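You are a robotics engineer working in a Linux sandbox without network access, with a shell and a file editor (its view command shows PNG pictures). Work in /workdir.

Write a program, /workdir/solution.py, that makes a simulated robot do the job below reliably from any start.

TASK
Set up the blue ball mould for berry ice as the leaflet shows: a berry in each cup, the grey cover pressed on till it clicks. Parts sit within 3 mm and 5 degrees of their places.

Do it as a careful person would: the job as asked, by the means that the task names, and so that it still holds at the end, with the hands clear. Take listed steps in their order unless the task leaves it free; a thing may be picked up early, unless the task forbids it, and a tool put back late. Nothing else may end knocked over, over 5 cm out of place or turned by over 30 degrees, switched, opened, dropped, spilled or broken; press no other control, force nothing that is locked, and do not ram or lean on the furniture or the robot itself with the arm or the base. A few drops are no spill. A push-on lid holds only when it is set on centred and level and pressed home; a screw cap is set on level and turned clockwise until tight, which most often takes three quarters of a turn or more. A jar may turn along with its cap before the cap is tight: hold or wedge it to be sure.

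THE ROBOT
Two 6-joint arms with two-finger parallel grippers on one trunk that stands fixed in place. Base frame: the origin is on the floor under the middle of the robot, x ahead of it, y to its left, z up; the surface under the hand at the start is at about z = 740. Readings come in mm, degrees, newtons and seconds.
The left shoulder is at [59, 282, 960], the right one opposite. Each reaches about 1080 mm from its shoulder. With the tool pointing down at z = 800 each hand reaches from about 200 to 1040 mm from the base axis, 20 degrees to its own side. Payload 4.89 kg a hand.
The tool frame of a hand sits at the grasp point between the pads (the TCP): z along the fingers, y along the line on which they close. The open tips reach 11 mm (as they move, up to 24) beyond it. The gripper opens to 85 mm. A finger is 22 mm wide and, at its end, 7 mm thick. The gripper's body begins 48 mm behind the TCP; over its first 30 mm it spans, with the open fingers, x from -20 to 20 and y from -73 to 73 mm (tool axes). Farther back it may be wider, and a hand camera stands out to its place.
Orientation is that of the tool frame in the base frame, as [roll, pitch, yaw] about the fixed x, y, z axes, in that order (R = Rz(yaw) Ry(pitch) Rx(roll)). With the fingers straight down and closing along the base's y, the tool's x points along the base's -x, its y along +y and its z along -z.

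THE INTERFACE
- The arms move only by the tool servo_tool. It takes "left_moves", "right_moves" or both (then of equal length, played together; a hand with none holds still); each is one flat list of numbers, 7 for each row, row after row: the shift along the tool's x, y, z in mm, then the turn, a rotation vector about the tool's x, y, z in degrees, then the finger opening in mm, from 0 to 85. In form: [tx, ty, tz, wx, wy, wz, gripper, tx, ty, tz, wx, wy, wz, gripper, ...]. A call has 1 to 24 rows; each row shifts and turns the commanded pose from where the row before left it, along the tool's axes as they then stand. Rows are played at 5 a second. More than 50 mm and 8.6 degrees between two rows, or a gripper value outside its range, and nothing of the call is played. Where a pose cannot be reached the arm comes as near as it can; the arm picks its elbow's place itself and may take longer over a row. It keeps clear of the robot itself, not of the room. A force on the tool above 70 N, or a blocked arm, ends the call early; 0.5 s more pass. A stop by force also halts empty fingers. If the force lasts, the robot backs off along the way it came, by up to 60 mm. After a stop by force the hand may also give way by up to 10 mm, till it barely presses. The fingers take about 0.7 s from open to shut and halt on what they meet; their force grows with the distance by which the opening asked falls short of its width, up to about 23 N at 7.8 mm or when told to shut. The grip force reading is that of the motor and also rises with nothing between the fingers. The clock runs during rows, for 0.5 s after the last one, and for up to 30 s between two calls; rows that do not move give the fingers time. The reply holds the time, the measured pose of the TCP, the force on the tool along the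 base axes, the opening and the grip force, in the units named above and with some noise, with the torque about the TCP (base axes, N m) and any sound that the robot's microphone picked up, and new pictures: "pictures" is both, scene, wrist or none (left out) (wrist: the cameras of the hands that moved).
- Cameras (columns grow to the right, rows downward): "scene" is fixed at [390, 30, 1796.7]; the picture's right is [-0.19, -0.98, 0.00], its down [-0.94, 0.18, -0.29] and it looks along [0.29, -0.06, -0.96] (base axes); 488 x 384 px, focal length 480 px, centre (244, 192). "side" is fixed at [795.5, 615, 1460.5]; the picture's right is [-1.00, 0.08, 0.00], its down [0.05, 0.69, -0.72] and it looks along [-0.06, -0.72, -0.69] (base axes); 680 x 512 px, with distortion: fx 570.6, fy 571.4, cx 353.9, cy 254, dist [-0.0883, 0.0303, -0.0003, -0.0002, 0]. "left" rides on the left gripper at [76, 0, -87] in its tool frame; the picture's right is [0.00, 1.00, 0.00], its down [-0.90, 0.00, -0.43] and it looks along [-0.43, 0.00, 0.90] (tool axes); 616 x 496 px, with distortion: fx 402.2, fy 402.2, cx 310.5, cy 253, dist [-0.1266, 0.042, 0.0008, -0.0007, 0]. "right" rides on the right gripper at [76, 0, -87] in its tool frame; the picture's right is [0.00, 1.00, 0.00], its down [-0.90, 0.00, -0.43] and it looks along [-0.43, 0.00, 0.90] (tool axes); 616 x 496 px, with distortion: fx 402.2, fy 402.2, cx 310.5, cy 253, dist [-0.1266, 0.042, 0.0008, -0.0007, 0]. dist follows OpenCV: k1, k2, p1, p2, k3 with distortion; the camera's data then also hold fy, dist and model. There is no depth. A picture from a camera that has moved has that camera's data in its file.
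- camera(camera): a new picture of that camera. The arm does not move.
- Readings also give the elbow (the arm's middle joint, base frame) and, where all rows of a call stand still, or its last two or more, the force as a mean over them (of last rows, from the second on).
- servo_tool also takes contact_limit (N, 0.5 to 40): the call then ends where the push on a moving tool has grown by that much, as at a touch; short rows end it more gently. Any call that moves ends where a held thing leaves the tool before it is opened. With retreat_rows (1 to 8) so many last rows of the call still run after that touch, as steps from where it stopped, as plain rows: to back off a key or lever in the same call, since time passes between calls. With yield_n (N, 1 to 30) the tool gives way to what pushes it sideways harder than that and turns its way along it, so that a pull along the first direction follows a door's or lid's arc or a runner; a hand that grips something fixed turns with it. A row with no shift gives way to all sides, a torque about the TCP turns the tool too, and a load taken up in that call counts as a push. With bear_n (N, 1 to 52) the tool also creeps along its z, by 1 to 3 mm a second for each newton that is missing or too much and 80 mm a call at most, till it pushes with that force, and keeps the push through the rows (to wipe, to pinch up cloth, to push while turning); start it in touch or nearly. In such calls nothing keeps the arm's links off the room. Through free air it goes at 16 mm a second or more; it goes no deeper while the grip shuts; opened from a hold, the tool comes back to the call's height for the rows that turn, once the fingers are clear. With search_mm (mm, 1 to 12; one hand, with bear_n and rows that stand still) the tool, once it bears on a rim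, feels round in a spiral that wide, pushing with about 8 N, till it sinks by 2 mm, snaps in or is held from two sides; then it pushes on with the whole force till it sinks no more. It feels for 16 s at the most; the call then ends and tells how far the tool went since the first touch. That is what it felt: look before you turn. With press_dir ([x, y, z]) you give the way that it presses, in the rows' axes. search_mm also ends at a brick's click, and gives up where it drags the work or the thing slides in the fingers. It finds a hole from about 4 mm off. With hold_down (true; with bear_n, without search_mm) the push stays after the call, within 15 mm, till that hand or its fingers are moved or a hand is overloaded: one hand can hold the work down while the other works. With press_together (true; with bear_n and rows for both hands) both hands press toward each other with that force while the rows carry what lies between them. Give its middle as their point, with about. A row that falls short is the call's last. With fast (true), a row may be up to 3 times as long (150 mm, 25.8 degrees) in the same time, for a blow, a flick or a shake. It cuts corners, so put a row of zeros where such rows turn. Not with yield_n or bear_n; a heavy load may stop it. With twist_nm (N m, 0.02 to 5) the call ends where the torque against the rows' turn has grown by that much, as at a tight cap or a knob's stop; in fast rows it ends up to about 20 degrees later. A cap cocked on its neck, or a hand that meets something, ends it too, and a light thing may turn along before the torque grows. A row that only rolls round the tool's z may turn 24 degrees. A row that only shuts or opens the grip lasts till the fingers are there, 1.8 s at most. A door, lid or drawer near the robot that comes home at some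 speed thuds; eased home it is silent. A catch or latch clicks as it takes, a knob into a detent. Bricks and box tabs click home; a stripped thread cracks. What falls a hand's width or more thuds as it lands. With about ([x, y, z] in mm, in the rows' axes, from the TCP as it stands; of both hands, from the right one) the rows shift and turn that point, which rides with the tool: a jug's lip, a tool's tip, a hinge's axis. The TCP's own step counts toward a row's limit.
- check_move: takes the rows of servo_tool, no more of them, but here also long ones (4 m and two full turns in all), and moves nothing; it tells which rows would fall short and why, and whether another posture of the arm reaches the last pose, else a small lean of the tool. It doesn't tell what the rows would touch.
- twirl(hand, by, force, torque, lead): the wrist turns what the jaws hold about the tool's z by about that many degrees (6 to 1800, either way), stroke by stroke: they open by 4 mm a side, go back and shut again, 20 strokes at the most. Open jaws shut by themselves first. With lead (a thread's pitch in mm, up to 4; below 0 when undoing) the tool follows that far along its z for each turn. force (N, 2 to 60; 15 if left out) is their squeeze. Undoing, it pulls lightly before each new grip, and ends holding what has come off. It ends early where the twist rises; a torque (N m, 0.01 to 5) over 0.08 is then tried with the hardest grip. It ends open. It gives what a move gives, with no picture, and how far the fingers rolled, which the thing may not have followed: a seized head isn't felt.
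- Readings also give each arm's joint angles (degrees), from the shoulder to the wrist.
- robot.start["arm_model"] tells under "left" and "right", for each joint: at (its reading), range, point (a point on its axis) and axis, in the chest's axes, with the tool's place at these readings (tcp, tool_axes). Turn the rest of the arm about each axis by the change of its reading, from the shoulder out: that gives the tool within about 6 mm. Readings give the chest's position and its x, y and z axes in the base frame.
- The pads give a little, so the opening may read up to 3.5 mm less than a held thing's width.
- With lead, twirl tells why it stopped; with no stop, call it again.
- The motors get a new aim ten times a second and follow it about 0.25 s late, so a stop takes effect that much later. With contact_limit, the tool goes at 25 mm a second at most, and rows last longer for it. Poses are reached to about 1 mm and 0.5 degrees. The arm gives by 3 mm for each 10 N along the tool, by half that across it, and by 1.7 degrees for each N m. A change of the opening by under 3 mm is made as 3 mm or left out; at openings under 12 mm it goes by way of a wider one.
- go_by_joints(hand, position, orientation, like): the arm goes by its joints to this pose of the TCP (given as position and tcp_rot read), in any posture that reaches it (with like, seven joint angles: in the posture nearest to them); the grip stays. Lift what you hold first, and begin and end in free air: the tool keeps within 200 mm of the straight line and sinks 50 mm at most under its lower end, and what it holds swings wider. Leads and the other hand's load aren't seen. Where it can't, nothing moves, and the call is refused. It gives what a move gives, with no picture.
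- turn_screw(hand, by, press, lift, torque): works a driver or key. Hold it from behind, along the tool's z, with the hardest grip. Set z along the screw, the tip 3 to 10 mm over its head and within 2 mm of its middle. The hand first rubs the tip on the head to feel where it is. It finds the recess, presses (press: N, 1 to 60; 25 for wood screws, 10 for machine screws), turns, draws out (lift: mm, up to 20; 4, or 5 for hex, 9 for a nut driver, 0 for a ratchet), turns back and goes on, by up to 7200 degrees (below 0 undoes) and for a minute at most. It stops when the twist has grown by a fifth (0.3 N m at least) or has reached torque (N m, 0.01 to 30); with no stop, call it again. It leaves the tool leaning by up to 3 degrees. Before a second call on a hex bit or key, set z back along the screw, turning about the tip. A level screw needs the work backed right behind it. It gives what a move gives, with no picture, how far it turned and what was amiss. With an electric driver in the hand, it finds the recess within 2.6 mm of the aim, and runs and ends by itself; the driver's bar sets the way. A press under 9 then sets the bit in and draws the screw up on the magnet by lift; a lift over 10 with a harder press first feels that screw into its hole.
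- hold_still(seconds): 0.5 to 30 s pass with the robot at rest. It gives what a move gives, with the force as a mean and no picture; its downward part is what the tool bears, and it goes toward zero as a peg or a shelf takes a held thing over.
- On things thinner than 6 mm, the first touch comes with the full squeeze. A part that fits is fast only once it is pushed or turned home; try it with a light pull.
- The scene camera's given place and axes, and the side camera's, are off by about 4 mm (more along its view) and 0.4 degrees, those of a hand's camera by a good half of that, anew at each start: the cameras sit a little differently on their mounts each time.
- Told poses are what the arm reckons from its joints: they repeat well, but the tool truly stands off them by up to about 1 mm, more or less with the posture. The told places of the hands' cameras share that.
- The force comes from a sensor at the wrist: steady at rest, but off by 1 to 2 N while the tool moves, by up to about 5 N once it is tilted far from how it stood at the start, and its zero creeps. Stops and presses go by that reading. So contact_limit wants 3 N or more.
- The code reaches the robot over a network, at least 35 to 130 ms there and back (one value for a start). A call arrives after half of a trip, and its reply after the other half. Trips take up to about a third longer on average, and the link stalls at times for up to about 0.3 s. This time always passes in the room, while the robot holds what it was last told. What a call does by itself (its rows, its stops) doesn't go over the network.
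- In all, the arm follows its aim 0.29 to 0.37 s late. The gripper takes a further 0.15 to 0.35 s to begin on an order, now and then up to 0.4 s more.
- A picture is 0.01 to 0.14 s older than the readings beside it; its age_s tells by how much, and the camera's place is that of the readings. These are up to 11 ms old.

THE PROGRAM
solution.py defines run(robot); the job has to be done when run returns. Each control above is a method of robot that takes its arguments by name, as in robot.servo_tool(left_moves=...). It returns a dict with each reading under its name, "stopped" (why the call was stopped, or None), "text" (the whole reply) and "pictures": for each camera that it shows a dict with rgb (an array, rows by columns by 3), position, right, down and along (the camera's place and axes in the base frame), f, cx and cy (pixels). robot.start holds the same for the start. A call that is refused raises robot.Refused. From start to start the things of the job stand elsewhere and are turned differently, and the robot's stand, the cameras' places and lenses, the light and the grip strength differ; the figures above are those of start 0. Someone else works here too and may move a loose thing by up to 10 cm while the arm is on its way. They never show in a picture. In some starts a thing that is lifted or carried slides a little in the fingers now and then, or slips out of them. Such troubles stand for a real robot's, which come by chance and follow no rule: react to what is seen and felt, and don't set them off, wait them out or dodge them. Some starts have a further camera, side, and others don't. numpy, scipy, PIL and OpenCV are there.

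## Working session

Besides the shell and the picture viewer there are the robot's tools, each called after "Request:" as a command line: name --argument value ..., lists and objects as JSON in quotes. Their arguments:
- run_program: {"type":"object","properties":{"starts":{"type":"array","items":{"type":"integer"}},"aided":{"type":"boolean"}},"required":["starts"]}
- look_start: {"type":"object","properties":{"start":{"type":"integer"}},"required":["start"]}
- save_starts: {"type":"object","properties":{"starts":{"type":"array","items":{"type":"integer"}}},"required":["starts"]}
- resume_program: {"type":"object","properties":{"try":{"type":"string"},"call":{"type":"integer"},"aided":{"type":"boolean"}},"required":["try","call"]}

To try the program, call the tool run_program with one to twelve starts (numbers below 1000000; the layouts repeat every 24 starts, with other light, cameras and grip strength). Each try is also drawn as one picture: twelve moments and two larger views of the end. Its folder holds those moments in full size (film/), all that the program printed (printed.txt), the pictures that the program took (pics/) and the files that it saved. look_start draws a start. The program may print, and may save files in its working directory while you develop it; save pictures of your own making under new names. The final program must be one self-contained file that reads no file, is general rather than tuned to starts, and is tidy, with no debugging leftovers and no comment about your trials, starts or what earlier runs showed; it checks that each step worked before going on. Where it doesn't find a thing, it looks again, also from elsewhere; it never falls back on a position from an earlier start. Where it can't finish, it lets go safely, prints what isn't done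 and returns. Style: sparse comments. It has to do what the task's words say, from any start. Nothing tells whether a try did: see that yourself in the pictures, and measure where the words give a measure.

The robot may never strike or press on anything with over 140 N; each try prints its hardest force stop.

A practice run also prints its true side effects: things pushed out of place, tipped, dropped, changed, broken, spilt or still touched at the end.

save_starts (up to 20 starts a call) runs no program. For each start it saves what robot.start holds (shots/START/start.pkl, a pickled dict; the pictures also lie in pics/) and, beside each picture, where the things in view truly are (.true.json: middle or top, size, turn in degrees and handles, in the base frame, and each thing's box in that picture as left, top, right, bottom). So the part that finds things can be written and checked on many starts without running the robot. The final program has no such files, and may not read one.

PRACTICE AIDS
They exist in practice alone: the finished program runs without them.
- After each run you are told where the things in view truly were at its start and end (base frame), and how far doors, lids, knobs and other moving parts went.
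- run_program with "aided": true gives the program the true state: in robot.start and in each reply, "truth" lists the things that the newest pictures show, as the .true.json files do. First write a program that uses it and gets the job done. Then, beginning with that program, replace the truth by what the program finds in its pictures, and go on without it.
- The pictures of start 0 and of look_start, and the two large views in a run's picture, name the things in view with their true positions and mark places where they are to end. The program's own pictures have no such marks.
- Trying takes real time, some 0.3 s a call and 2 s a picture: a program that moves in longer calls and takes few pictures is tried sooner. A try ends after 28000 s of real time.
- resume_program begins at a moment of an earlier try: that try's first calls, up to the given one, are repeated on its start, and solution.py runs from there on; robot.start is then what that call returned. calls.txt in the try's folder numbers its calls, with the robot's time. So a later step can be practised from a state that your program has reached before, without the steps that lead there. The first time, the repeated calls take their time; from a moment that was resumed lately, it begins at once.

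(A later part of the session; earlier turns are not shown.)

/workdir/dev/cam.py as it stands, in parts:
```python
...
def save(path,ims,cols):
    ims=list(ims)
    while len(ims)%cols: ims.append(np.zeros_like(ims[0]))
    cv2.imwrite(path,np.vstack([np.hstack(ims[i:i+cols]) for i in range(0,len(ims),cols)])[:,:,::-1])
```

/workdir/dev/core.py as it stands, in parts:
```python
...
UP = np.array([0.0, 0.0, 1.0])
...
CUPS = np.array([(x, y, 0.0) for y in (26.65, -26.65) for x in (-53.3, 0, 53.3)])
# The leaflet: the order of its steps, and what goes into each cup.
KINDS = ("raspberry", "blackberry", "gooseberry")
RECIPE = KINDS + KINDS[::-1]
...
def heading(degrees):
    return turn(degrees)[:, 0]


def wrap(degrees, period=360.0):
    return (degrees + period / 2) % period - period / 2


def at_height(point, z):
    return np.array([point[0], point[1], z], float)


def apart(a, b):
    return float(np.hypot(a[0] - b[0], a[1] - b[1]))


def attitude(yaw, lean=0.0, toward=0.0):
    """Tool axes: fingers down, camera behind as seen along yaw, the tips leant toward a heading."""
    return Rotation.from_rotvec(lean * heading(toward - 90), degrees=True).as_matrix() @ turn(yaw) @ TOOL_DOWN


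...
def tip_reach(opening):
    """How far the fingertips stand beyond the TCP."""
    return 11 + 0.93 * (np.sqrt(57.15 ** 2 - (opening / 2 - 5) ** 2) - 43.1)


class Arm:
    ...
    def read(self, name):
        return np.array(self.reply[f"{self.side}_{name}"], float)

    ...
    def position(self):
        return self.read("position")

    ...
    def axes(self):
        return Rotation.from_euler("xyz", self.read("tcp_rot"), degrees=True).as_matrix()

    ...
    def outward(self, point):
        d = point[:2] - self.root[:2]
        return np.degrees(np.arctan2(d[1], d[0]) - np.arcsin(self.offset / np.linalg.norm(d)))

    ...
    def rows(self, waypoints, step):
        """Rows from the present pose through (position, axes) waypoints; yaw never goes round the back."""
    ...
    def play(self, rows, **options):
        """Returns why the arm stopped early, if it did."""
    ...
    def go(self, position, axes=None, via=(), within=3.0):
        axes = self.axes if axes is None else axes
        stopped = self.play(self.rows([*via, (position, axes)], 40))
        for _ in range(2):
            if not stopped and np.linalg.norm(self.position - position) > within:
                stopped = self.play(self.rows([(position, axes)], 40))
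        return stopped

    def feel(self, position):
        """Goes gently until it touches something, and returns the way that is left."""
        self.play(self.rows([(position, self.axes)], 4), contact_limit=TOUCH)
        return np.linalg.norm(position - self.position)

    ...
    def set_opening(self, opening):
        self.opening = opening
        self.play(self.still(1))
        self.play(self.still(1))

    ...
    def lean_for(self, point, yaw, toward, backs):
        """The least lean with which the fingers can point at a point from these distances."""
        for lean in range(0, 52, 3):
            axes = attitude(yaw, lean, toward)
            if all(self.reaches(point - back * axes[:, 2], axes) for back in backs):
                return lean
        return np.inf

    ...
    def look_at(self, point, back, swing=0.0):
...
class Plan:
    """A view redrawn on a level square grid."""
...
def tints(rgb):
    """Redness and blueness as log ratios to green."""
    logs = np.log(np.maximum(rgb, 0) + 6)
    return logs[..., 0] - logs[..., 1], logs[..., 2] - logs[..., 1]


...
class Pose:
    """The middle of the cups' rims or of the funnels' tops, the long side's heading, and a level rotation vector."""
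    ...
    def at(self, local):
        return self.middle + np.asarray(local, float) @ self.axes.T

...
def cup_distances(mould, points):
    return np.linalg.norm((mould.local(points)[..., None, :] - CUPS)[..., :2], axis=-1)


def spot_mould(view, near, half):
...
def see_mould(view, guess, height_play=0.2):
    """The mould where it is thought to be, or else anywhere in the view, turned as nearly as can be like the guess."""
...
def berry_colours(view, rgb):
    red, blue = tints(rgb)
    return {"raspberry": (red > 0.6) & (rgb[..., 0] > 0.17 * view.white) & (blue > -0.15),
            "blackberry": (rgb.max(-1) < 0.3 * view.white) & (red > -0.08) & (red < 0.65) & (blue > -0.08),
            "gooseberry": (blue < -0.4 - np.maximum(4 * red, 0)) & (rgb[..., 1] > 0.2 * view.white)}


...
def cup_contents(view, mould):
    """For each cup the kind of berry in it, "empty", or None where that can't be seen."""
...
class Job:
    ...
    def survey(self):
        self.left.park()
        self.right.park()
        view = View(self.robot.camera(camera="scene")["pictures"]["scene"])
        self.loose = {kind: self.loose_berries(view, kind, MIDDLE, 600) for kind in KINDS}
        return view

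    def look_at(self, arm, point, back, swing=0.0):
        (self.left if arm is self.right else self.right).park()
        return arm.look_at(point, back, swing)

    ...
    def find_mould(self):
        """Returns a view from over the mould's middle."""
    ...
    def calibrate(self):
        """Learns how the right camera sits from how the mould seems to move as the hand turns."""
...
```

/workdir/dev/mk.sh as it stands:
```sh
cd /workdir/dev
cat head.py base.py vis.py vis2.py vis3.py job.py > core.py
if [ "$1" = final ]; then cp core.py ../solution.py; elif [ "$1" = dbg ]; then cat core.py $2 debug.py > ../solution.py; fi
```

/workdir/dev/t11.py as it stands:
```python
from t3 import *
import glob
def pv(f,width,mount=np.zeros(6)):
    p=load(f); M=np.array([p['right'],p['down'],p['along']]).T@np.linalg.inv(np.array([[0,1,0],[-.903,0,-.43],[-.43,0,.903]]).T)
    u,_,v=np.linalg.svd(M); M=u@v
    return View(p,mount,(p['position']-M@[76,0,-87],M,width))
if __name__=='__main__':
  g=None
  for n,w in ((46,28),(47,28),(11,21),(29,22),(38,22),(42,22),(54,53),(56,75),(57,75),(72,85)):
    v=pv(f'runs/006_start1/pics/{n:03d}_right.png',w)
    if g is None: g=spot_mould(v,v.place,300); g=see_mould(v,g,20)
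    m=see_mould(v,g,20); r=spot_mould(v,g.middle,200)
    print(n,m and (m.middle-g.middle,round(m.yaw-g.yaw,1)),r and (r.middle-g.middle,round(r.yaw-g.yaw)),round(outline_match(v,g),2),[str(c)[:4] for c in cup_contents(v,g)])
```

```bash
cd /workdir && python3 - <<'E'
import numpy as np, collections
R=[l.split() for l in open('runs/013_start1/res.txt')]
G=collections.defaultdict(list)
for r in R: G[(r[0],int(r[3]) if r[0]=='blac' else 0,float(r[2]),float(r[1]))].append([float(x) for x in r[4:]])
for k in sorted(G):
    A=np.array(G[k]); print(k,'w',A[:,0].mean().round(1),'stuck',int((A[:,2]>760).sum()),' '.join(f"({x:.0f},{y:.0f})" for x,y in A[:,3:5]),'tilt',sorted(set(A[:,7].astype(int).tolist())))
E
```

```text
('blac', 0, 1.5, 2.0) w 25.1 stuck 0 (-1,1) (1,1) (0,-1) (-0,1) (0,1) (1,0) tilt [99]
('blac', 0, 1.5, 4.5) w 25.5 stuck 0 (1,-1) (-0,1) (0,1) (1,2) (1,-1) (0,2) tilt [82, 99]
('blac', 0, 1.5, 7.0) w 25.5 stuck 0 (0,1) (-1,-0) (-0,2) (0,1) (-2,-1) (0,-1) tilt [82, 99]
('blac', 0, 1.5, 10.0) w 25.5 stuck 0 (0,3) (2,3) (-1,-1) (0,0) (-2,2) (-0,1) tilt [82, 99]
('blac', 0, 4.0, 2.0) w 25.0 stuck 0 (-0,-1) (-1,1) (-1,0) (0,2) (-0,2) (0,1) tilt [99]
('blac', 0, 4.0, 4.5) w 25.3 stuck 0 (-0,1) (-0,1) (0,1) (0,-1) (1,-1) (-0,-1) tilt [82, 99]
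('blac', 0, 4.0, 7.0) w 25.4 stuck 0 (0,0) (0,-1) (-1,1) (-1,2) (1,2) (-1,-0) tilt [82, 99]
('blac', 0, 4.0, 10.0) w 25.5 stuck 0 (-1,1) (2,2) (-1,1) (1,2) (-1,-1) (-0,2) tilt [82, 99]
('blac', 90, 1.5, 2.0) w 21.1 stuck 0 (2,1) (-0,-1) (0,-1) (-0,-2) (-1,1) (-2,0) tilt [99]
('blac', 90, 1.5, 4.5) w 20.9 stuck 0 (0,1) (-0,1) (4,-0) (-0,-2) (1,-0) (0,1) tilt [82, 99]
('blac', 90, 1.5, 7.0) w 21.1 stuck 0 (-0,3) (-0,3) (-3,0) (-4,-4) (-1,1) (0,0) tilt [83, 99]
('blac', 90, 1.5, 10.0) w 21.1 stuck 0 (5,-3) (-2,3) (-1,2) (-3,4) (-1,1) (-1,2) tilt [82, 99]
('blac', 90, 4.0, 2.0) w 21.4 stuck 0 (1,0) (0,-1) (-1,0) (-1,-1) (-0,-1) (2,4) tilt [82, 99]
('blac', 90, 4.0, 4.5) w 21.0 stuck 0 (-3,-0) (1,-2) (0,4) (4,-3) (-1,1) (1,3) tilt [83, 99]
('blac', 90, 4.0, 7.0) w 21.4 stuck 0 (1,-0) (-1,1) (-0,4) (4,-2) (-1,1) (0,-3) tilt [99]
('blac', 90, 4.0, 10.0) w 21.0 stuck 0 (-0,1) (-1,3) (-1,-2) (2,2) (-1,1) (1,-1) tilt [99]
('rasp', 0, 1.5, 2.0) w 21.5 stuck 0 (0,1) (0,-1) tilt [0]
('rasp', 0, 1.5, 4.5) w 21.5 stuck 0 (0,1) (0,0) tilt [0]
('rasp', 0, 1.5, 7.0) w 20.6 stuck 0 (0,0) (0,2) tilt [0]
('rasp', 0, 1.5, 10.0) w 21.0 stuck 0 (0,0) (0,0) tilt [0]
('rasp', 0, 4.0, 2.0) w 21.2 stuck 0 (-1,0) (-1,1) tilt [0]
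('rasp', 0, 4.0, 4.5) w 21.2 stuck 0 (0,0) (0,1) tilt [0]
('rasp', 0, 4.0, 7.0) w 21.3 stuck 0 (0,0) (0,0) tilt [0]
('rasp', 0, 4.0, 10.0) w 21.0 stuck 0 (-0,-1) (0,0) tilt [0]
```

```bash
cd /workdir && cat > dev/t12.py <<'E'
from t11 import *
import re
ims=[]
fs=[('runs/012_start1/pics/%03d_right.png'%n) for n in (49,82,151,227)]+[sorted(glob.glob('runs/009_start1/pics/*_right.png'))[-9]]
g=None
for f in fs:
    v=pv(f,85); r=spot_mould(v,v.place,300); m=r and see_mould(v,r,20)
    if not m: print(f,'none'); continue
    cc=cup_contents(v,m); print(f,cc)
    for i,k in enumerate(cc):
        if k=='blackberry' or (k in KINDS and len(ims)>8):
            pl=Plan(v,m.at(CUPS[i])-11*UP,26,0.2); red,blue=tints(cv2.GaussianBlur(pl.rgb,None,2))
            a=np.clip(pl.rgb*2.5,0,255).astype(np.uint8)
            b=cv2.applyColorMap(np.clip((red+0.8)*160,0,255).astype(np.uint8),cv2.COLORMAP_JET)[...,::-1]
            c=cv2.applyColorMap(np.clip((blue-red)*160,0,255).astype(np.uint8),cv2.COLORMAP_JET)[...,::-1]
            d=np.repeat(berry_colours(v,cv2.GaussianBlur(pl.rgb,None,5))[k][...,None],3,-1).astype(np.uint8)*255
            ims.append(np.vstack([a,b,c,d]))
save('v/a.png',ims[:7],min(7,len(ims)))
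E
python3 dev/t12.py
```

```text
runs/012_start1/pics/049_right.png ['empty', 'blackberry', 'empty', 'empty', 'empty', 'empty']
runs/012_start1/pics/082_right.png none
runs/012_start1/pics/151_right.png none
runs/012_start1/pics/227_right.png none
runs/009_start1/pics/189_right.png none
```

View /workdir/v/a.png

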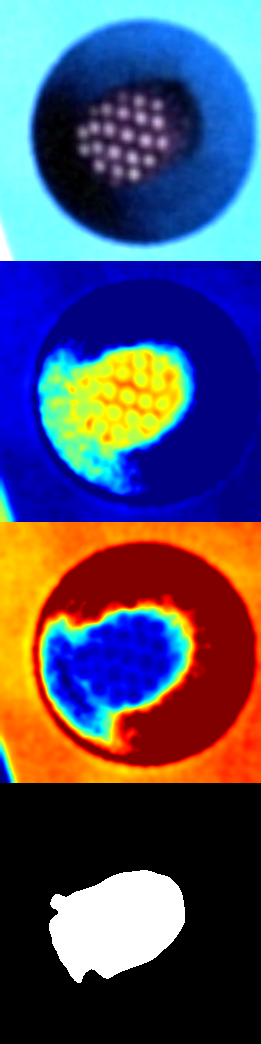

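```bash
cd /workdir && cat > dev/x4.py <<'E'


def run(robot):
    import pickle
    job = Job(robot); job.calibrate(); job.find_mould(); a = job.right
    rng = np.random.default_rng(4); D = []
    def truth(name, near):
        T = [t for t in a.reply['truth'] if name in t['name']]
        return min(T, key=lambda t: apart(t['centre'], near)) if T else None
    out = open('res.txt', 'w')
    def offset(kind, cup):
        c = job.mould.at(CUPS[cup]); t2 = truth(kind, c); mt = truth('mould', c); M = Pose(at_height(mt['centre'], 765), mt['yaw'])
        return at_height(np.array(t2['centre']) - M.at(CUPS[cup_distances(M, np.array(t2['centre'])).argmin()]), 0)
    def measure(kind, cup):
        v = job.find_mould(); o = offset(kind, cup)
        D.append((v.picture, a.mount, (a.position, a.axes, a.width), job.mould.middle, job.mould.yaw, cup, kind, o, truth(kind, job.mould.at(CUPS[cup])))); return o
    def tips(c, z, axes): return at_height(c, z) - tip_reach(a.opening) * axes[:, 2]
    def pose(c, yaw):
        o = a.outward(c); yaw = o + wrap(yaw - o, 180); return attitude(yaw, a.lean_for(c, yaw, o, (15, 60)), o)
    def roll(cup, off, move):
        c = job.mould.at(CUPS[cup]) + off; ax = pose(c, np.degrees(np.arctan2(move[1], move[0]))); a.opening = 0
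        a.go(tips(c - 0.3 * move, 775, ax), ax, via=[(tips(c, 800, ax), ax)], within=0.8); a.feel(tips(c - 0.3 * move, 758, ax)); z = a.position[2] - 24
        a.play(a.rows([(a.position + 2 * move, ax)], 3)); f = a.read('ft_force'); a.go(a.position + 25 * UP, within=9)
        return f"z {z:.1f} F {f}"
    def cage(cup, off):
        c = job.mould.at(CUPS[cup]); ax = pose(c, np.degrees(np.arctan2(off[1], off[0])) + 90); a.opening = 27
        a.go(tips(c, 772, ax), ax, via=[(tips(c, 800, ax), ax)], within=0.5); s1 = a.feel(tips(c, 761.5, ax))
        a.set_opening(23); s2 = a.feel(tips(c, 757.7, ax)); a.set_opening(19.5); w = a.width; a.set_opening(max(w + 1.5, 22.5)); a.go(a.position + 4 * UP, within=9); a.set_opening(27); a.go(a.position + 25 * UP, within=9)
        return f"short {s1:.1f} {s2:.1f} w {w:.1f}"
    job.survey()
    try:
      for kind, cup, n in (('blackberry', 1, 7), ('blackberry', 4, 7), ('raspberry', 0, 3), ('gooseberry', 2, 3)):
        p = job.loose[kind].pop(int(np.argmin([apart(q, a.root) for q in job.loose[kind]]))); a.look_at(p, 80)
        t = truth(kind, p); b = np.array(t['centre']); ax = pose(b, t['yaw']); a.opening = 36
        if apart(b, a.root) > 930: continue
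        a.go(b - 50 * ax[:, 2], ax, within=1); a.feel(b - 20.8 * ax[:, 2]); a.set_opening(12); a.go(at_height(b, 815)); w = a.width
        c = job.mould.at(CUPS[cup]); a.go(tips(c, 780, ax), via=[(tips(c, 795, ax), ax)], within=0.5); a.feel(tips(c, 756.5 + 1.2 * (w + 2 - 22), ax))
        a.set_opening(w + 2); a.go(a.position + 8 * UP, within=9); a.set_opening(w + 7); a.go(a.position + 30 * UP, within=9)
        o = measure(kind, cup); print(kind[:4], 'placed w', w, o[:2], file=out)
        for rep in range(n):
            want = heading(rng.uniform(0, 360)) * rng.uniform(3, 6)
            s = roll(cup, o, want - o); o1 = measure(kind, cup)
            line = f" roll {o[:2]}->{o1[:2]} err {apart(o1, want):.1f} {s}"
            s = cage(cup, o1) if rep % 2 else roll(cup, o1, -o1)
            o = measure(kind, cup); print(line, '| cage' if rep % 2 else '| roll', f"{np.linalg.norm(o1):.1f}->{np.linalg.norm(o):.1f}", s[:22], file=out, flush=True)
    finally:
        pickle.dump(D, open('cups.pkl', 'wb'))
E
sh dev/mk.sh dbg x4.py
```

```text
(no output)
```

Request:
run_program --starts '[1,8]' --aided true

```text
start 1: the program ran to its end; ended at 673 s after 471 calls; force stops 0; side effects: none; picture: runs/014_start1/film.png
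truly, at the start (base frame, mm): blue ball mould middle [852.0, -236.0, 753.0], turned -107.0 degrees; frozen raspberry middle [742.0, -66.0, 759.0], turned -76.0 degrees; frozen raspberry middle [915.0, 84.0, 759.0], turned -47.0 degrees; frozen blackberry middle [818.0, 116.0, 758.0], turned -71.0 degrees; frozen blackberry middle [733.0, 74.0, 758.0], turned -120.0 degrees; frozen gooseberry middle [902.0, 32.0, 760.0], turned 34.0 degrees; frozen gooseberry middle [780.0, 47.0, 760.0], turned -99.0 degrees; grey dome cover middle [839.0, -545.0, 767.0], turned -91.0 degrees; white berry board middle [815.0, 18.0, 745.0], turned -95.0 degrees
truly, at the end (base frame, mm): blue ball mould middle [851.0, -235.0, 753.0], turned -106.0 degrees; frozen raspberry middle [809.0, -278.0, 755.0], turned -76.0 degrees; frozen raspberry middle [915.0, 84.0, 759.0], turned -47.0 degrees; frozen blackberry middle [875.0, -241.0, 753.0], turned -67.0 degrees; frozen blackberry middle [822.0, -225.0, 753.0], turned -120.0 degrees; frozen gooseberry middle [902.0, 32.0, 760.0], turned 34.0 degrees; frozen gooseberry middle [840.0, -176.0, 756.0], turned -98.0 degrees; grey dome cover middle [839.0, -545.0, 767.0], turned -91.0 degrees; berry ice leaflet middle [1070.0, -281.0, 873.0], turned -91.0 degrees; white berry board middle [815.0, 18.0, 745.0], turned -95.0 degrees; green cover board middle [839.0, -545.0, 745.0], turned -91.0 degrees
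calls 471 t 672.9 events []

start 8: the program ran to its end; ended at 430 s after 307 calls; force stops 0; side effects: none; picture: runs/014_start8/film.png
truly, at the start (base frame, mm): blue ball mould middle [747.0, -133.0, 753.0], turned 160.0 degrees; frozen raspberry middle [762.0, 30.0, 759.0], turned -71.0 degrees; frozen raspberry middle [771.0, 182.0, 759.0], turned 137.0 degrees; frozen blackberry middle [903.0, 160.0, 750.0], turned -47.0 degrees; frozen blackberry middle [695.0, 16.0, 758.0], turned 48.0 degrees; frozen gooseberry middle [731.0, 72.0, 760.0], turned 89.0 degrees; frozen gooseberry middle [929.0, 66.0, 752.0], turned 16.0 degrees; grey dome cover middle [766.0, -393.0, 767.0], turned -119.0 degrees; white berry board middle [784.0, 120.0, 745.0], turned -86.0 degrees
truly, at the end (base frame, mm): blue ball mould middle [747.0, -134.0, 753.0], turned 159.0 degrees; frozen raspberry middle [707.0, -85.0, 755.0], turned -71.0 degrees; frozen raspberry middle [771.0, 182.0, 759.0], turned 137.0 degrees; frozen blackberry middle [903.0, 160.0, 750.0], turned -46.0 degrees; frozen blackberry middle [759.0, -113.0, 753.0], turned 47.0 degrees; frozen gooseberry middle [806.0, -128.0, 756.0], turned 89.0 degrees; frozen gooseberry middle [929.0, 66.0, 752.0], turned 16.0 degrees; grey dome cover middle [766.0, -393.0, 767.0], turned -119.0 degrees; white berry board middle [784.0, 120.0, 745.0], turned -85.0 degrees; green cover board middle [765.0, -393.0, 745.0], turned -119.0 degrees; berry ice leaflet middle [1049.0, -270.0, 873.0], turned -85.0 degrees
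calls 307 t 429.8 events []
```

```bash
cd /workdir && cat runs/014_start*/res.txt | sed 's/F \[[^]]*\]//' | cut -c1-130
```

```text
blac placed w 24.5 [-3.5  3.2]
 roll [-3.5  3.2]->[-3.5  3.2] err 9.1 z 763.3  | roll 4.8->4.8 z 763.4 F [-0.5 -0.1 -
 roll [-3.5  3.2]->[-0.5  2.2] err 4.6 z 763.5  | cage 2.3->2.3 short 0.7 2.1 w 19.2
 roll [-0.5  2.2]->[-0.5  2.2] err 5.5 z 763.5  | roll 2.3->2.3 z 763.1 F [ 0.   0.4 -
 roll [-0.5  2.2]->[-0.5  2.2] err 5.8 z 763.4  | cage 2.3->0.6 short 1.2 1.5 w 19.6
 roll [-0.5  0.2]->[-2.5  2.2] err 8.0 z 763.3  | roll 3.3->3.3 z 763.3 F [ 0.2 -0.4 -
 roll [-2.5  2.2]->[-2.5  2.2] err 7.8 z 763.3  | cage 3.3->3.3 short 0.1 1.6 w 19.6
 roll [-2.5  2.2]->[-2.5  2.2] err 2.3 z 763.5  | roll 3.3->3.3 z 763.6 F [-0.4 -0.6  
blac placed w 24.1 [-2.5  1.8]
 roll [-2.5  1.8]->[-2.5  1.8] err 6.9 z 763.5  | roll 3.1->3.1 z 763.4 F [-0.5  0.2 -
 roll [-2.5  1.8]->[-2.5  1.8] err 8.7 z 763.4  | cage 3.1->3.1 short 1.2 1.9 w 19.6
 roll [-2.5  1.8]->[-0.5  2.8] err 3.0 z 763.3  | roll 2.8->2.8 z 763.5 F [-0.2  0.3  
 roll [0.5 2.8]->[-0.5 -4.2] err 1.8 z 763.4  | cage 4.2->4.2 short 0.4 1.7 w 19.9
 roll [ 0.5 -4.2]->[ 0.5 -4.2] err 2.6 z 763.3  | roll 4.2->3.1 z 763.3 F [ 0.6 -0.1  
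 roll [-2.5  1.8]->[-2.5  1.8] err 2.6 z 763.5  | cage 3.1->1.7 short 0.6 0.7 w 19.2
 roll [-1.5  0.8]->[-0.5  1.8] err 5.7 z 763.4  | roll 1.9->1.9 z 763.5 F [-0.2  0.4 -
rasp placed w 20.3 [-1.9 -0.8]
 roll [-1.9 -0.8]->[-2.9  3.2] err 0.8 z 765.5  | roll 4.3->3.7 z 765.4 F [-0.1  0.6  
 roll [-1.9  3.2]->[-3.9  0.2] err 1.3 z 765.4  | cage 3.9->0.9 short 0.5 2.5 w 19.6
 roll [-0.9  0.2]->[-0.9  0.2] err 5.7 z 765.4  | roll 0.9->0.2 z 765.5 F [-0.2  0.1  
goos placed w 21.7 [-0.1  0.4]
 roll [-0.1  0.4]->[-0.1  0.4] err 5.4 z 767.5  | roll 0.4->0.4 z 767.5 F [0.  0.2 0.3
 roll [-0.1  0.4]->[-1.1 -0.6] err 4.0 z 767.5  | cage 1.2->0.4 short 0.8 1.1 w 19.9
 roll [-0.1  0.4]->[-0.1  0.4] err 3.5 z 767.7  | roll 0.4->0.4 z 767.4 F [-0.1 -0.4  
blac placed w 24.3 [ 2.4 -2.9]
 roll [ 2.4 -2.9]->[ 2.4 -2.9] err 2.2 z 763.4  | roll 3.8->3.8 z 763.4 F [-1.3 -0.1 -
 roll [ 2.4 -2.9]->[ 2.4 -2.9] err 2.5 z 763.4  | cage 3.8->3.8 short 0.1 2.0 w 19.5
 roll [ 2.4 -2.9]->[ 2.4 -2.9] err 5.7 z 763.3  | roll 3.8->3.8 z 763.4 F [-1.3  0.   
 roll [ 2.4 -2.9]->[ 2.4 -2.9] err 1.4 z 763.4  | cage 3.8->3.8 short 0.6 1.8 w 19.5
 roll [ 2.4 -2.9]->[ 2.4 -2.9] err 0.9 z 763.3  | roll 3.8->3.8 z 763.4 F [-0.7  0.7 -
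 roll [ 2.4 -2.9]->[ 2.4 -2.9] err 1.2 z 763.3  | cage 3.8->3.8 short 0.3 1.9 w 19.5
 roll [ 2.4 -2.9]->[ 2.4 -2.9] err 8.9 z 763.4  | roll 3.8->3.8 z 763.3 F [-1.2 -0.3  
rasp placed w 20.3 [ 0.2 -2. ]
 roll [ 0.2 -2. ]->[ 2.2 -1. ] err 2.0 z 765.5  | roll 2.4->1.6 z 765.5 F [-0.8  1.5 -
 roll [ 1.2 -1. ]->[ 8.2 -1. ] err 2.5 z 765.6  | cage 8.3->3.4 short 0.3 2.5 w 19.5
 roll [ 3.2 -1. ]->[1.2 7. ] err 2.8 z 765.3  | roll 7.1->5.2 z 765.4 F [-1.1  1.4 -
goos placed w 21.6 [-0.3 -1.8]
 roll [-0.3 -1.8]->[-1.3 -2.8] err 2.8 z 767.5  | roll 3.1->1.8 z 767.4 F [-1.8  0.4 -
 roll [-0.3 -1.8]->[-0.3 -2.8] err 1.4 z 767.6  | cage 2.8->2.2 short 1.4 1.8 w 20.3
 roll [-1.3 -1.8]->[-2.3 -1.8] err 2.8 z 767.5  | roll 2.9->0.4 z 767.6 F [-2.3  0.3 -
```

```bash
cd /workdir && python3 - <<'E'
s=open('dev/x4.py').read()
old=s[s.index("    def roll(cup"):s.index("    job.survey()")]
new='''    def drag(cup, off, move, gap, press):
        c = job.mould.at(CUPS[cup]) + off; ax = pose(c, np.degrees(np.arctan2(move[1], move[0])) + 90); a.opening = gap
        a.go(tips(c, 772, ax), ax, via=[(tips(c, 800, ax), ax)], within=0.5); a.feel(tips(c, 756, ax)); z = a.position[2] - 24
        a.play(a.rows([(a.position - press * UP, ax), (a.position - press * UP + move, ax)], 2)); f = a.read('ft_force'); p = a.position
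        m0 = truth('mould', c)['centre']
        a.go(a.position + 25 * UP, within=9)
        return f"z {z:.1f} F {f} w {a.width:.0f} hand {apart(p, c + move):.1f} m {m0[:2]}"
'''
s=s.replace(old,new)
old=s[s.index("            want = heading"):s.index("    finally")]
new='''            gap, press = ((12, 2), (12, 3.5), (15, 2))[rep % 3]
            want = heading(rng.uniform(0, 360)) * rng.uniform(3, 6) * (np.linalg.norm(o) < 2)
            s = drag(cup, o, want - o, gap, press); o1 = measure(kind, cup)
            print(f" g{gap} p{press} move {apart(want, o):.1f} along {(o1 - o) @ (want - o) / apart(want, o):.1f} err {apart(o1, want):.1f} {s}", file=out, flush=True); o = o1
'''
s=s.replace(old,new).replace("('blackberry', 1, 7), ('blackberry', 4, 7)","('blackberry', 1, 12), ('blackberry', 4, 9)")
open('dev/x4.py','w').write(s)
E
sh dev/mk.sh dbg x4.py
```

```text
(no output)
```

Request:
run_program --starts '[1,6]' --aided true

```text
start 1: the program ran to its end; ended at 491 s after 323 calls; force stops 0; side effects: none; picture: runs/015_start1/film.png
truly, at the start (base frame, mm): blue ball mould middle [852.0, -236.0, 753.0], turned -107.0 degrees; frozen raspberry middle [742.0, -66.0, 759.0], turned -76.0 degrees; frozen raspberry middle [915.0, 84.0, 759.0], turned -47.0 degrees; frozen blackberry middle [818.0, 116.0, 758.0], turned -71.0 degrees; frozen blackberry middle [733.0, 74.0, 758.0], turned -120.0 degrees; frozen gooseberry middle [902.0, 32.0, 760.0], turned 34.0 degrees; frozen gooseberry middle [780.0, 47.0, 760.0], turned -99.0 degrees; grey dome cover middle [839.0, -545.0, 767.0], turned -91.0 degrees; white berry board middle [815.0, 18.0, 745.0], turned -95.0 degrees
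truly, at the end (base frame, mm): blue ball mould middle [850.0, -236.0, 753.0], turned -106.0 degrees; frozen raspberry middle [809.0, -278.0, 755.0], turned -76.0 degrees; frozen raspberry middle [915.0, 84.0, 759.0], turned -47.0 degrees; frozen blackberry middle [872.0, -242.0, 753.0], turned -64.0 degrees; frozen blackberry middle [820.0, -229.0, 753.0], turned -127.0 degrees; frozen gooseberry middle [902.0, 32.0, 760.0], turned 34.0 degrees; frozen gooseberry middle [842.0, -179.0, 756.0], turned -96.0 degrees; grey dome cover middle [839.0, -545.0, 767.0], turned -91.0 degrees; berry ice leaflet middle [1070.0, -281.0, 873.0], turned -91.0 degrees; white berry board middle [815.0, 18.0, 745.0], turned -95.0 degrees; green cover board middle [839.0, -545.0, 745.0], turned -91.0 degrees
calls 323 t 490.8 events []

start 6: the program ran to its end; ended at 312 s after 230 calls; force stops 0; side effects: none; picture: runs/015_start6/film.png
truly, at the start (base frame, mm): blue ball mould middle [726.0, -204.0, 753.0], turned 103.0 degrees; frozen raspberry middle [661.0, 168.0, 751.0], turned -15.0 degrees; frozen raspberry middle [864.0, 38.0, 759.0], turned 75.0 degrees; frozen blackberry middle [640.0, 4.0, 750.0], turned -9.0 degrees; frozen blackberry middle [844.0, 180.0, 752.0], turned 176.0 degrees; frozen gooseberry middle [751.0, 153.0, 760.0], turned 38.0 degrees; frozen gooseberry middle [788.0, 22.0, 760.0], turned -22.0 degrees; grey dome cover middle [765.0, -466.0, 767.0], turned -115.0 degrees; green cover board middle [783.0, -465.0, 745.0], turned -93.0 degrees; white berry board middle [789.0, 53.0, 745.0], turned -94.0 degrees
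truly, at the end (base frame, mm): blue ball mould middle [726.0, -204.0, 753.0], turned 103.0 degrees; frozen raspberry middle [737.0, -143.0, 755.0], turned -15.0 degrees; frozen raspberry middle [864.0, 38.0, 759.0], turned 75.0 degrees; frozen blackberry middle [753.0, -196.0, 753.0], turned -8.0 degrees; frozen blackberry middle [844.0, 180.0, 752.0], turned 176.0 degrees; frozen gooseberry middle [751.0, 153.0, 760.0], turned 38.0 degrees; frozen gooseberry middle [763.0, -245.0, 756.0], turned -24.0 degrees; grey dome cover middle [765.0, -466.0, 767.0], turned -115.0 degrees; white berry board middle [789.0, 53.0, 745.0], turned -94.0 degrees; green cover board middle [783.0, -465.0, 745.0], turned -93.0 degrees; berry ice leaflet middle [1073.0, -237.0, 873.0], turned -89.0 degrees
calls 230 t 311.6 events []
```

```bash
cd /workdir && cat runs/015_start*/res.txt | cut -c1-110
```

```text
blac placed w 24.5 [-3.5  2.2]
 g12 p2 move 4.2 along 3.1 err 1.3 z 763.3 F [-0.7  1.1  1.8] w 12 hand 0.4 m [852.0, -236.0]
 g12 p3.5 move 4.1 along 0.0 err 4.1 z 762.4 F [-4.8  1.1  7.5] w 12 hand 2.1 m [852.0, -236.0]
 g15 p2 move 4.7 along 7.6 err 3.5 z 759.3 F [1.4 0.6 3.6] w 15 hand 0.6 m [852.0, -236.0]
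 g12 p2 move 7.5 along 0.0 err 7.5 z 761.8 F [-2.1 -0.5  7.1] w 12 hand 0.4 m [852.0, -236.0]
 g12 p3.5 move 7.5 along 1.4 err 6.2 z 761.9 F [-2.5 -1.   7.6] w 10 hand 1.1 m [852.0, -236.0]
 g15 p2 move 6.2 along 0.0 err 6.2 z 761.0 F [-2.9 -1.1  3.9] w 15 hand 1.2 m [852.0, -236.0]
 g12 p2 move 6.2 along 0.5 err 5.8 z 762.4 F [-1.2 -1.2  3.5] w 12 hand 1.2 m [852.0, -236.0]
 g12 p3.5 move 5.8 along 1.0 err 4.9 z 761.9 F [-3.   0.1  5.3] w 12 hand 0.4 m [852.0, -236.0]
 g15 p2 move 4.9 along 0.0 err 4.9 z 760.4 F [-2.4 -1.1  3.6] w 15 hand 0.3 m [852.0, -236.0]
 g12 p2 move 4.9 along 0.4 err 4.6 z 761.7 F [-2.3 -0.9  3.5] w 12 hand 0.9 m [852.0, -236.0]
 g12 p3.5 move 4.6 along 0.0 err 4.6 z 762.0 F [-4.1  0.9  6.6] w 12 hand 1.5 m [852.0, -236.0]
 g15 p2 move 4.6 along 0.0 err 4.6 z 761.4 F [-2.1 -0.7  2.4] w 15 hand 0.3 m [852.0, -236.0]
blac placed w 24.1 [-1.5  2.8]
 g12 p2 move 3.2 along 0.9 err 2.3 z 761.3 F [-1.2  1.7  3.7] w 12 hand 0.7 m [851.0, -236.0]
 g12 p3.5 move 2.3 along -0.6 err 3.1 z 761.7 F [-0.2  1.4  4.8] w 12 hand 0.7 m [851.0, -236.0]
 g15 p2 move 3.1 along 0.0 err 3.1 z 761.1 F [-0.2 -0.2  2.6] w 14 hand 0.7 m [851.0, -236.0]
 g12 p2 move 3.1 along 0.0 err 3.1 z 761.6 F [-2.6  0.3  3.2] w 12 hand 0.1 m [851.0, -236.0]
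 g12 p3.5 move 3.1 along -0.8 err 3.9 z 762.2 F [-0.3  0.   4.7] w 12 hand 0.8 m [851.0, -236.0]
 g15 p2 move 3.9 along 0.9 err 3.1 z 761.7 F [-1.9  0.2  2.7] w 15 hand 0.1 m [851.0, -236.0]
 g12 p2 move 3.1 along -0.8 err 3.9 z 761.7 F [-2.2  0.5  2.4] w 12 hand 0.3 m [851.0, -236.0]
 g12 p3.5 move 3.9 along -0.4 err 4.6 z 763.5 F [ 0.3 -0.1  3.6] w 12 hand 0.9 m [851.0, -236.0]
 g15 p2 move 4.6 along 1.0 err 3.6 z 761.2 F [-3.   0.7  4.9] w 15 hand 0.4 m [851.0, -236.0]
rasp placed w 20.3 [0.1 0.2]
 g12 p2 move 4.2 along 4.5 err 0.5 z 762.7 F [-0.6 -1.3  3.7] w 12 hand 0.8 m [851.0, -236.0]
 g12 p3.5 move 4.7 along 3.1 err 2.4 z 762.8 F [0.7 1.9 5.1] w 12 hand 1.3 m [851.0, -236.0]
 g15 p2 move 2.4 along 0.9 err 1.5 z 761.2 F [-0.4  1.1  2.4] w 16 hand 0.6 m [851.0, -236.0]
goos placed w 21.7 [0.9 1.4]
 g12 p2 move 4.7 along 3.1 err 1.7 z 764.5 F [-0.4 -0.1  8.1] w 12 hand 0.6 m [850.0, -236.0]
 g12 p3.5 move 2.5 along 2.0 err 1.0 z 765.1 F [ 0.9 -1.7  4.9] w 12 hand 1.0 m [850.0, -236.0]
 g15 p2 move 4.1 along 2.8 err 1.3 z 762.7 F [-1.1  1.8  3.2] w 15 hand 0.8 m [850.0, -236.0]
blac placed w 24.6 [1. 3.]
 g12 p2 move 3.2 along 0.0 err 3.2 z 762.2 F [-0.2  2.5  4.5] w 12 hand 0.7 m [726.0, -204.0]
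 g12 p3.5 move 3.2 along 0.3 err 3.0 z 762.0 F [1.7 2.6 6.5] w 12 hand 0.6 m [726.0, -204.0]
 g15 p2 move 3.0 along 1.0 err 2.3 z 761.8 F [-0.3  1.8  2.5] w 15 hand 0.5 m [726.0, -204.0]
 g12 p2 move 2.3 along 0.0 err 2.3 z 762.6 F [0.2 0.1 4. ] w 12 hand 0.5 m [726.0, -204.0]
 g12 p3.5 move 2.3 along 0.0 err 2.3 z 762.8 F [-0.1  0.1  6.3] w 12 hand 1.1 m [726.0, -204.0]
 g15 p2 move 2.3 along 0.0 err 2.3 z 761.2 F [1.1 2.2 4.4] w 14 hand 0.7 m [726.0, -204.0]
 g12 p2 move 2.3 along 0.5 err 2.0 z 762.3 F [0.5 2.4 4.2] w 12 hand 1.0 m [726.0, -204.0]
 g12 p3.5 move 2.0 along -0.0 err 2.3 z 762.3 F [-1.3  1.2  6.6] w 12 hand 0.9 m [726.0, -204.0]
 g15 p2 move 2.3 along -0.4 err 3.0 z 761.4 F [0.2 0.7 4.2] w 15 hand 0.7 m [726.0, -204.0]
 g12 p2 move 3.0 along 1.0 err 2.0 z 763.0 F [-0.4  1.8  2.3] w 12 hand 0.6 m [726.0, -204.0]
 g12 p3.5 move 2.0 along 0.0 err 2.0 z 762.4 F [-1.4  0.2  6.4] w 12 hand 0.9 m [726.0, -204.0]
 g15 p2 move 2.0 along -0.0 err 2.3 z 761.8 F [-0.1  0.   3.8] w 14 hand 0.6 m [726.0, -204.0]
rasp placed w 20.3 [-1.  -0.9]
 g12 p2 move 3.6 along 2.9 err 1.1 z 762.7 F [ 1.  -0.5  4.2] w 12 hand 1.2 m [726.0, -204.0]
 g12 p3.5 move 4.1 along 3.9 err 0.9 z 763.1 F [-2.1 -0.2  4.1] w 12 hand 0.8 m [726.0, -204.0]
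 g15 p2 move 4.5 along 5.0 err 0.8 z 761.0 F [ 0.3 -1.2  3.8] w 15 hand 1.0 m [726.0, -204.0]
goos placed w 21.8 [-1.   0.9]
 g12 p2 move 4.2 along 5.4 err 1.1 z 765.2 F [1.4 0.6 4.5] w 12 hand 0.7 m [726.0, -204.0]
 g12 p3.5 move 6.1 along 4.9 err 1.4 z 765.4 F [-2.5 -0.1  6.8] w 12 hand 0.2 m [726.0, -204.0]
 g15 p2 move 6.8 along 6.0 err 0.9 z 764.1 F [ 0.4 -1.1  2.8] w 15 hand 0.3 m [726.0, -204.0]
```

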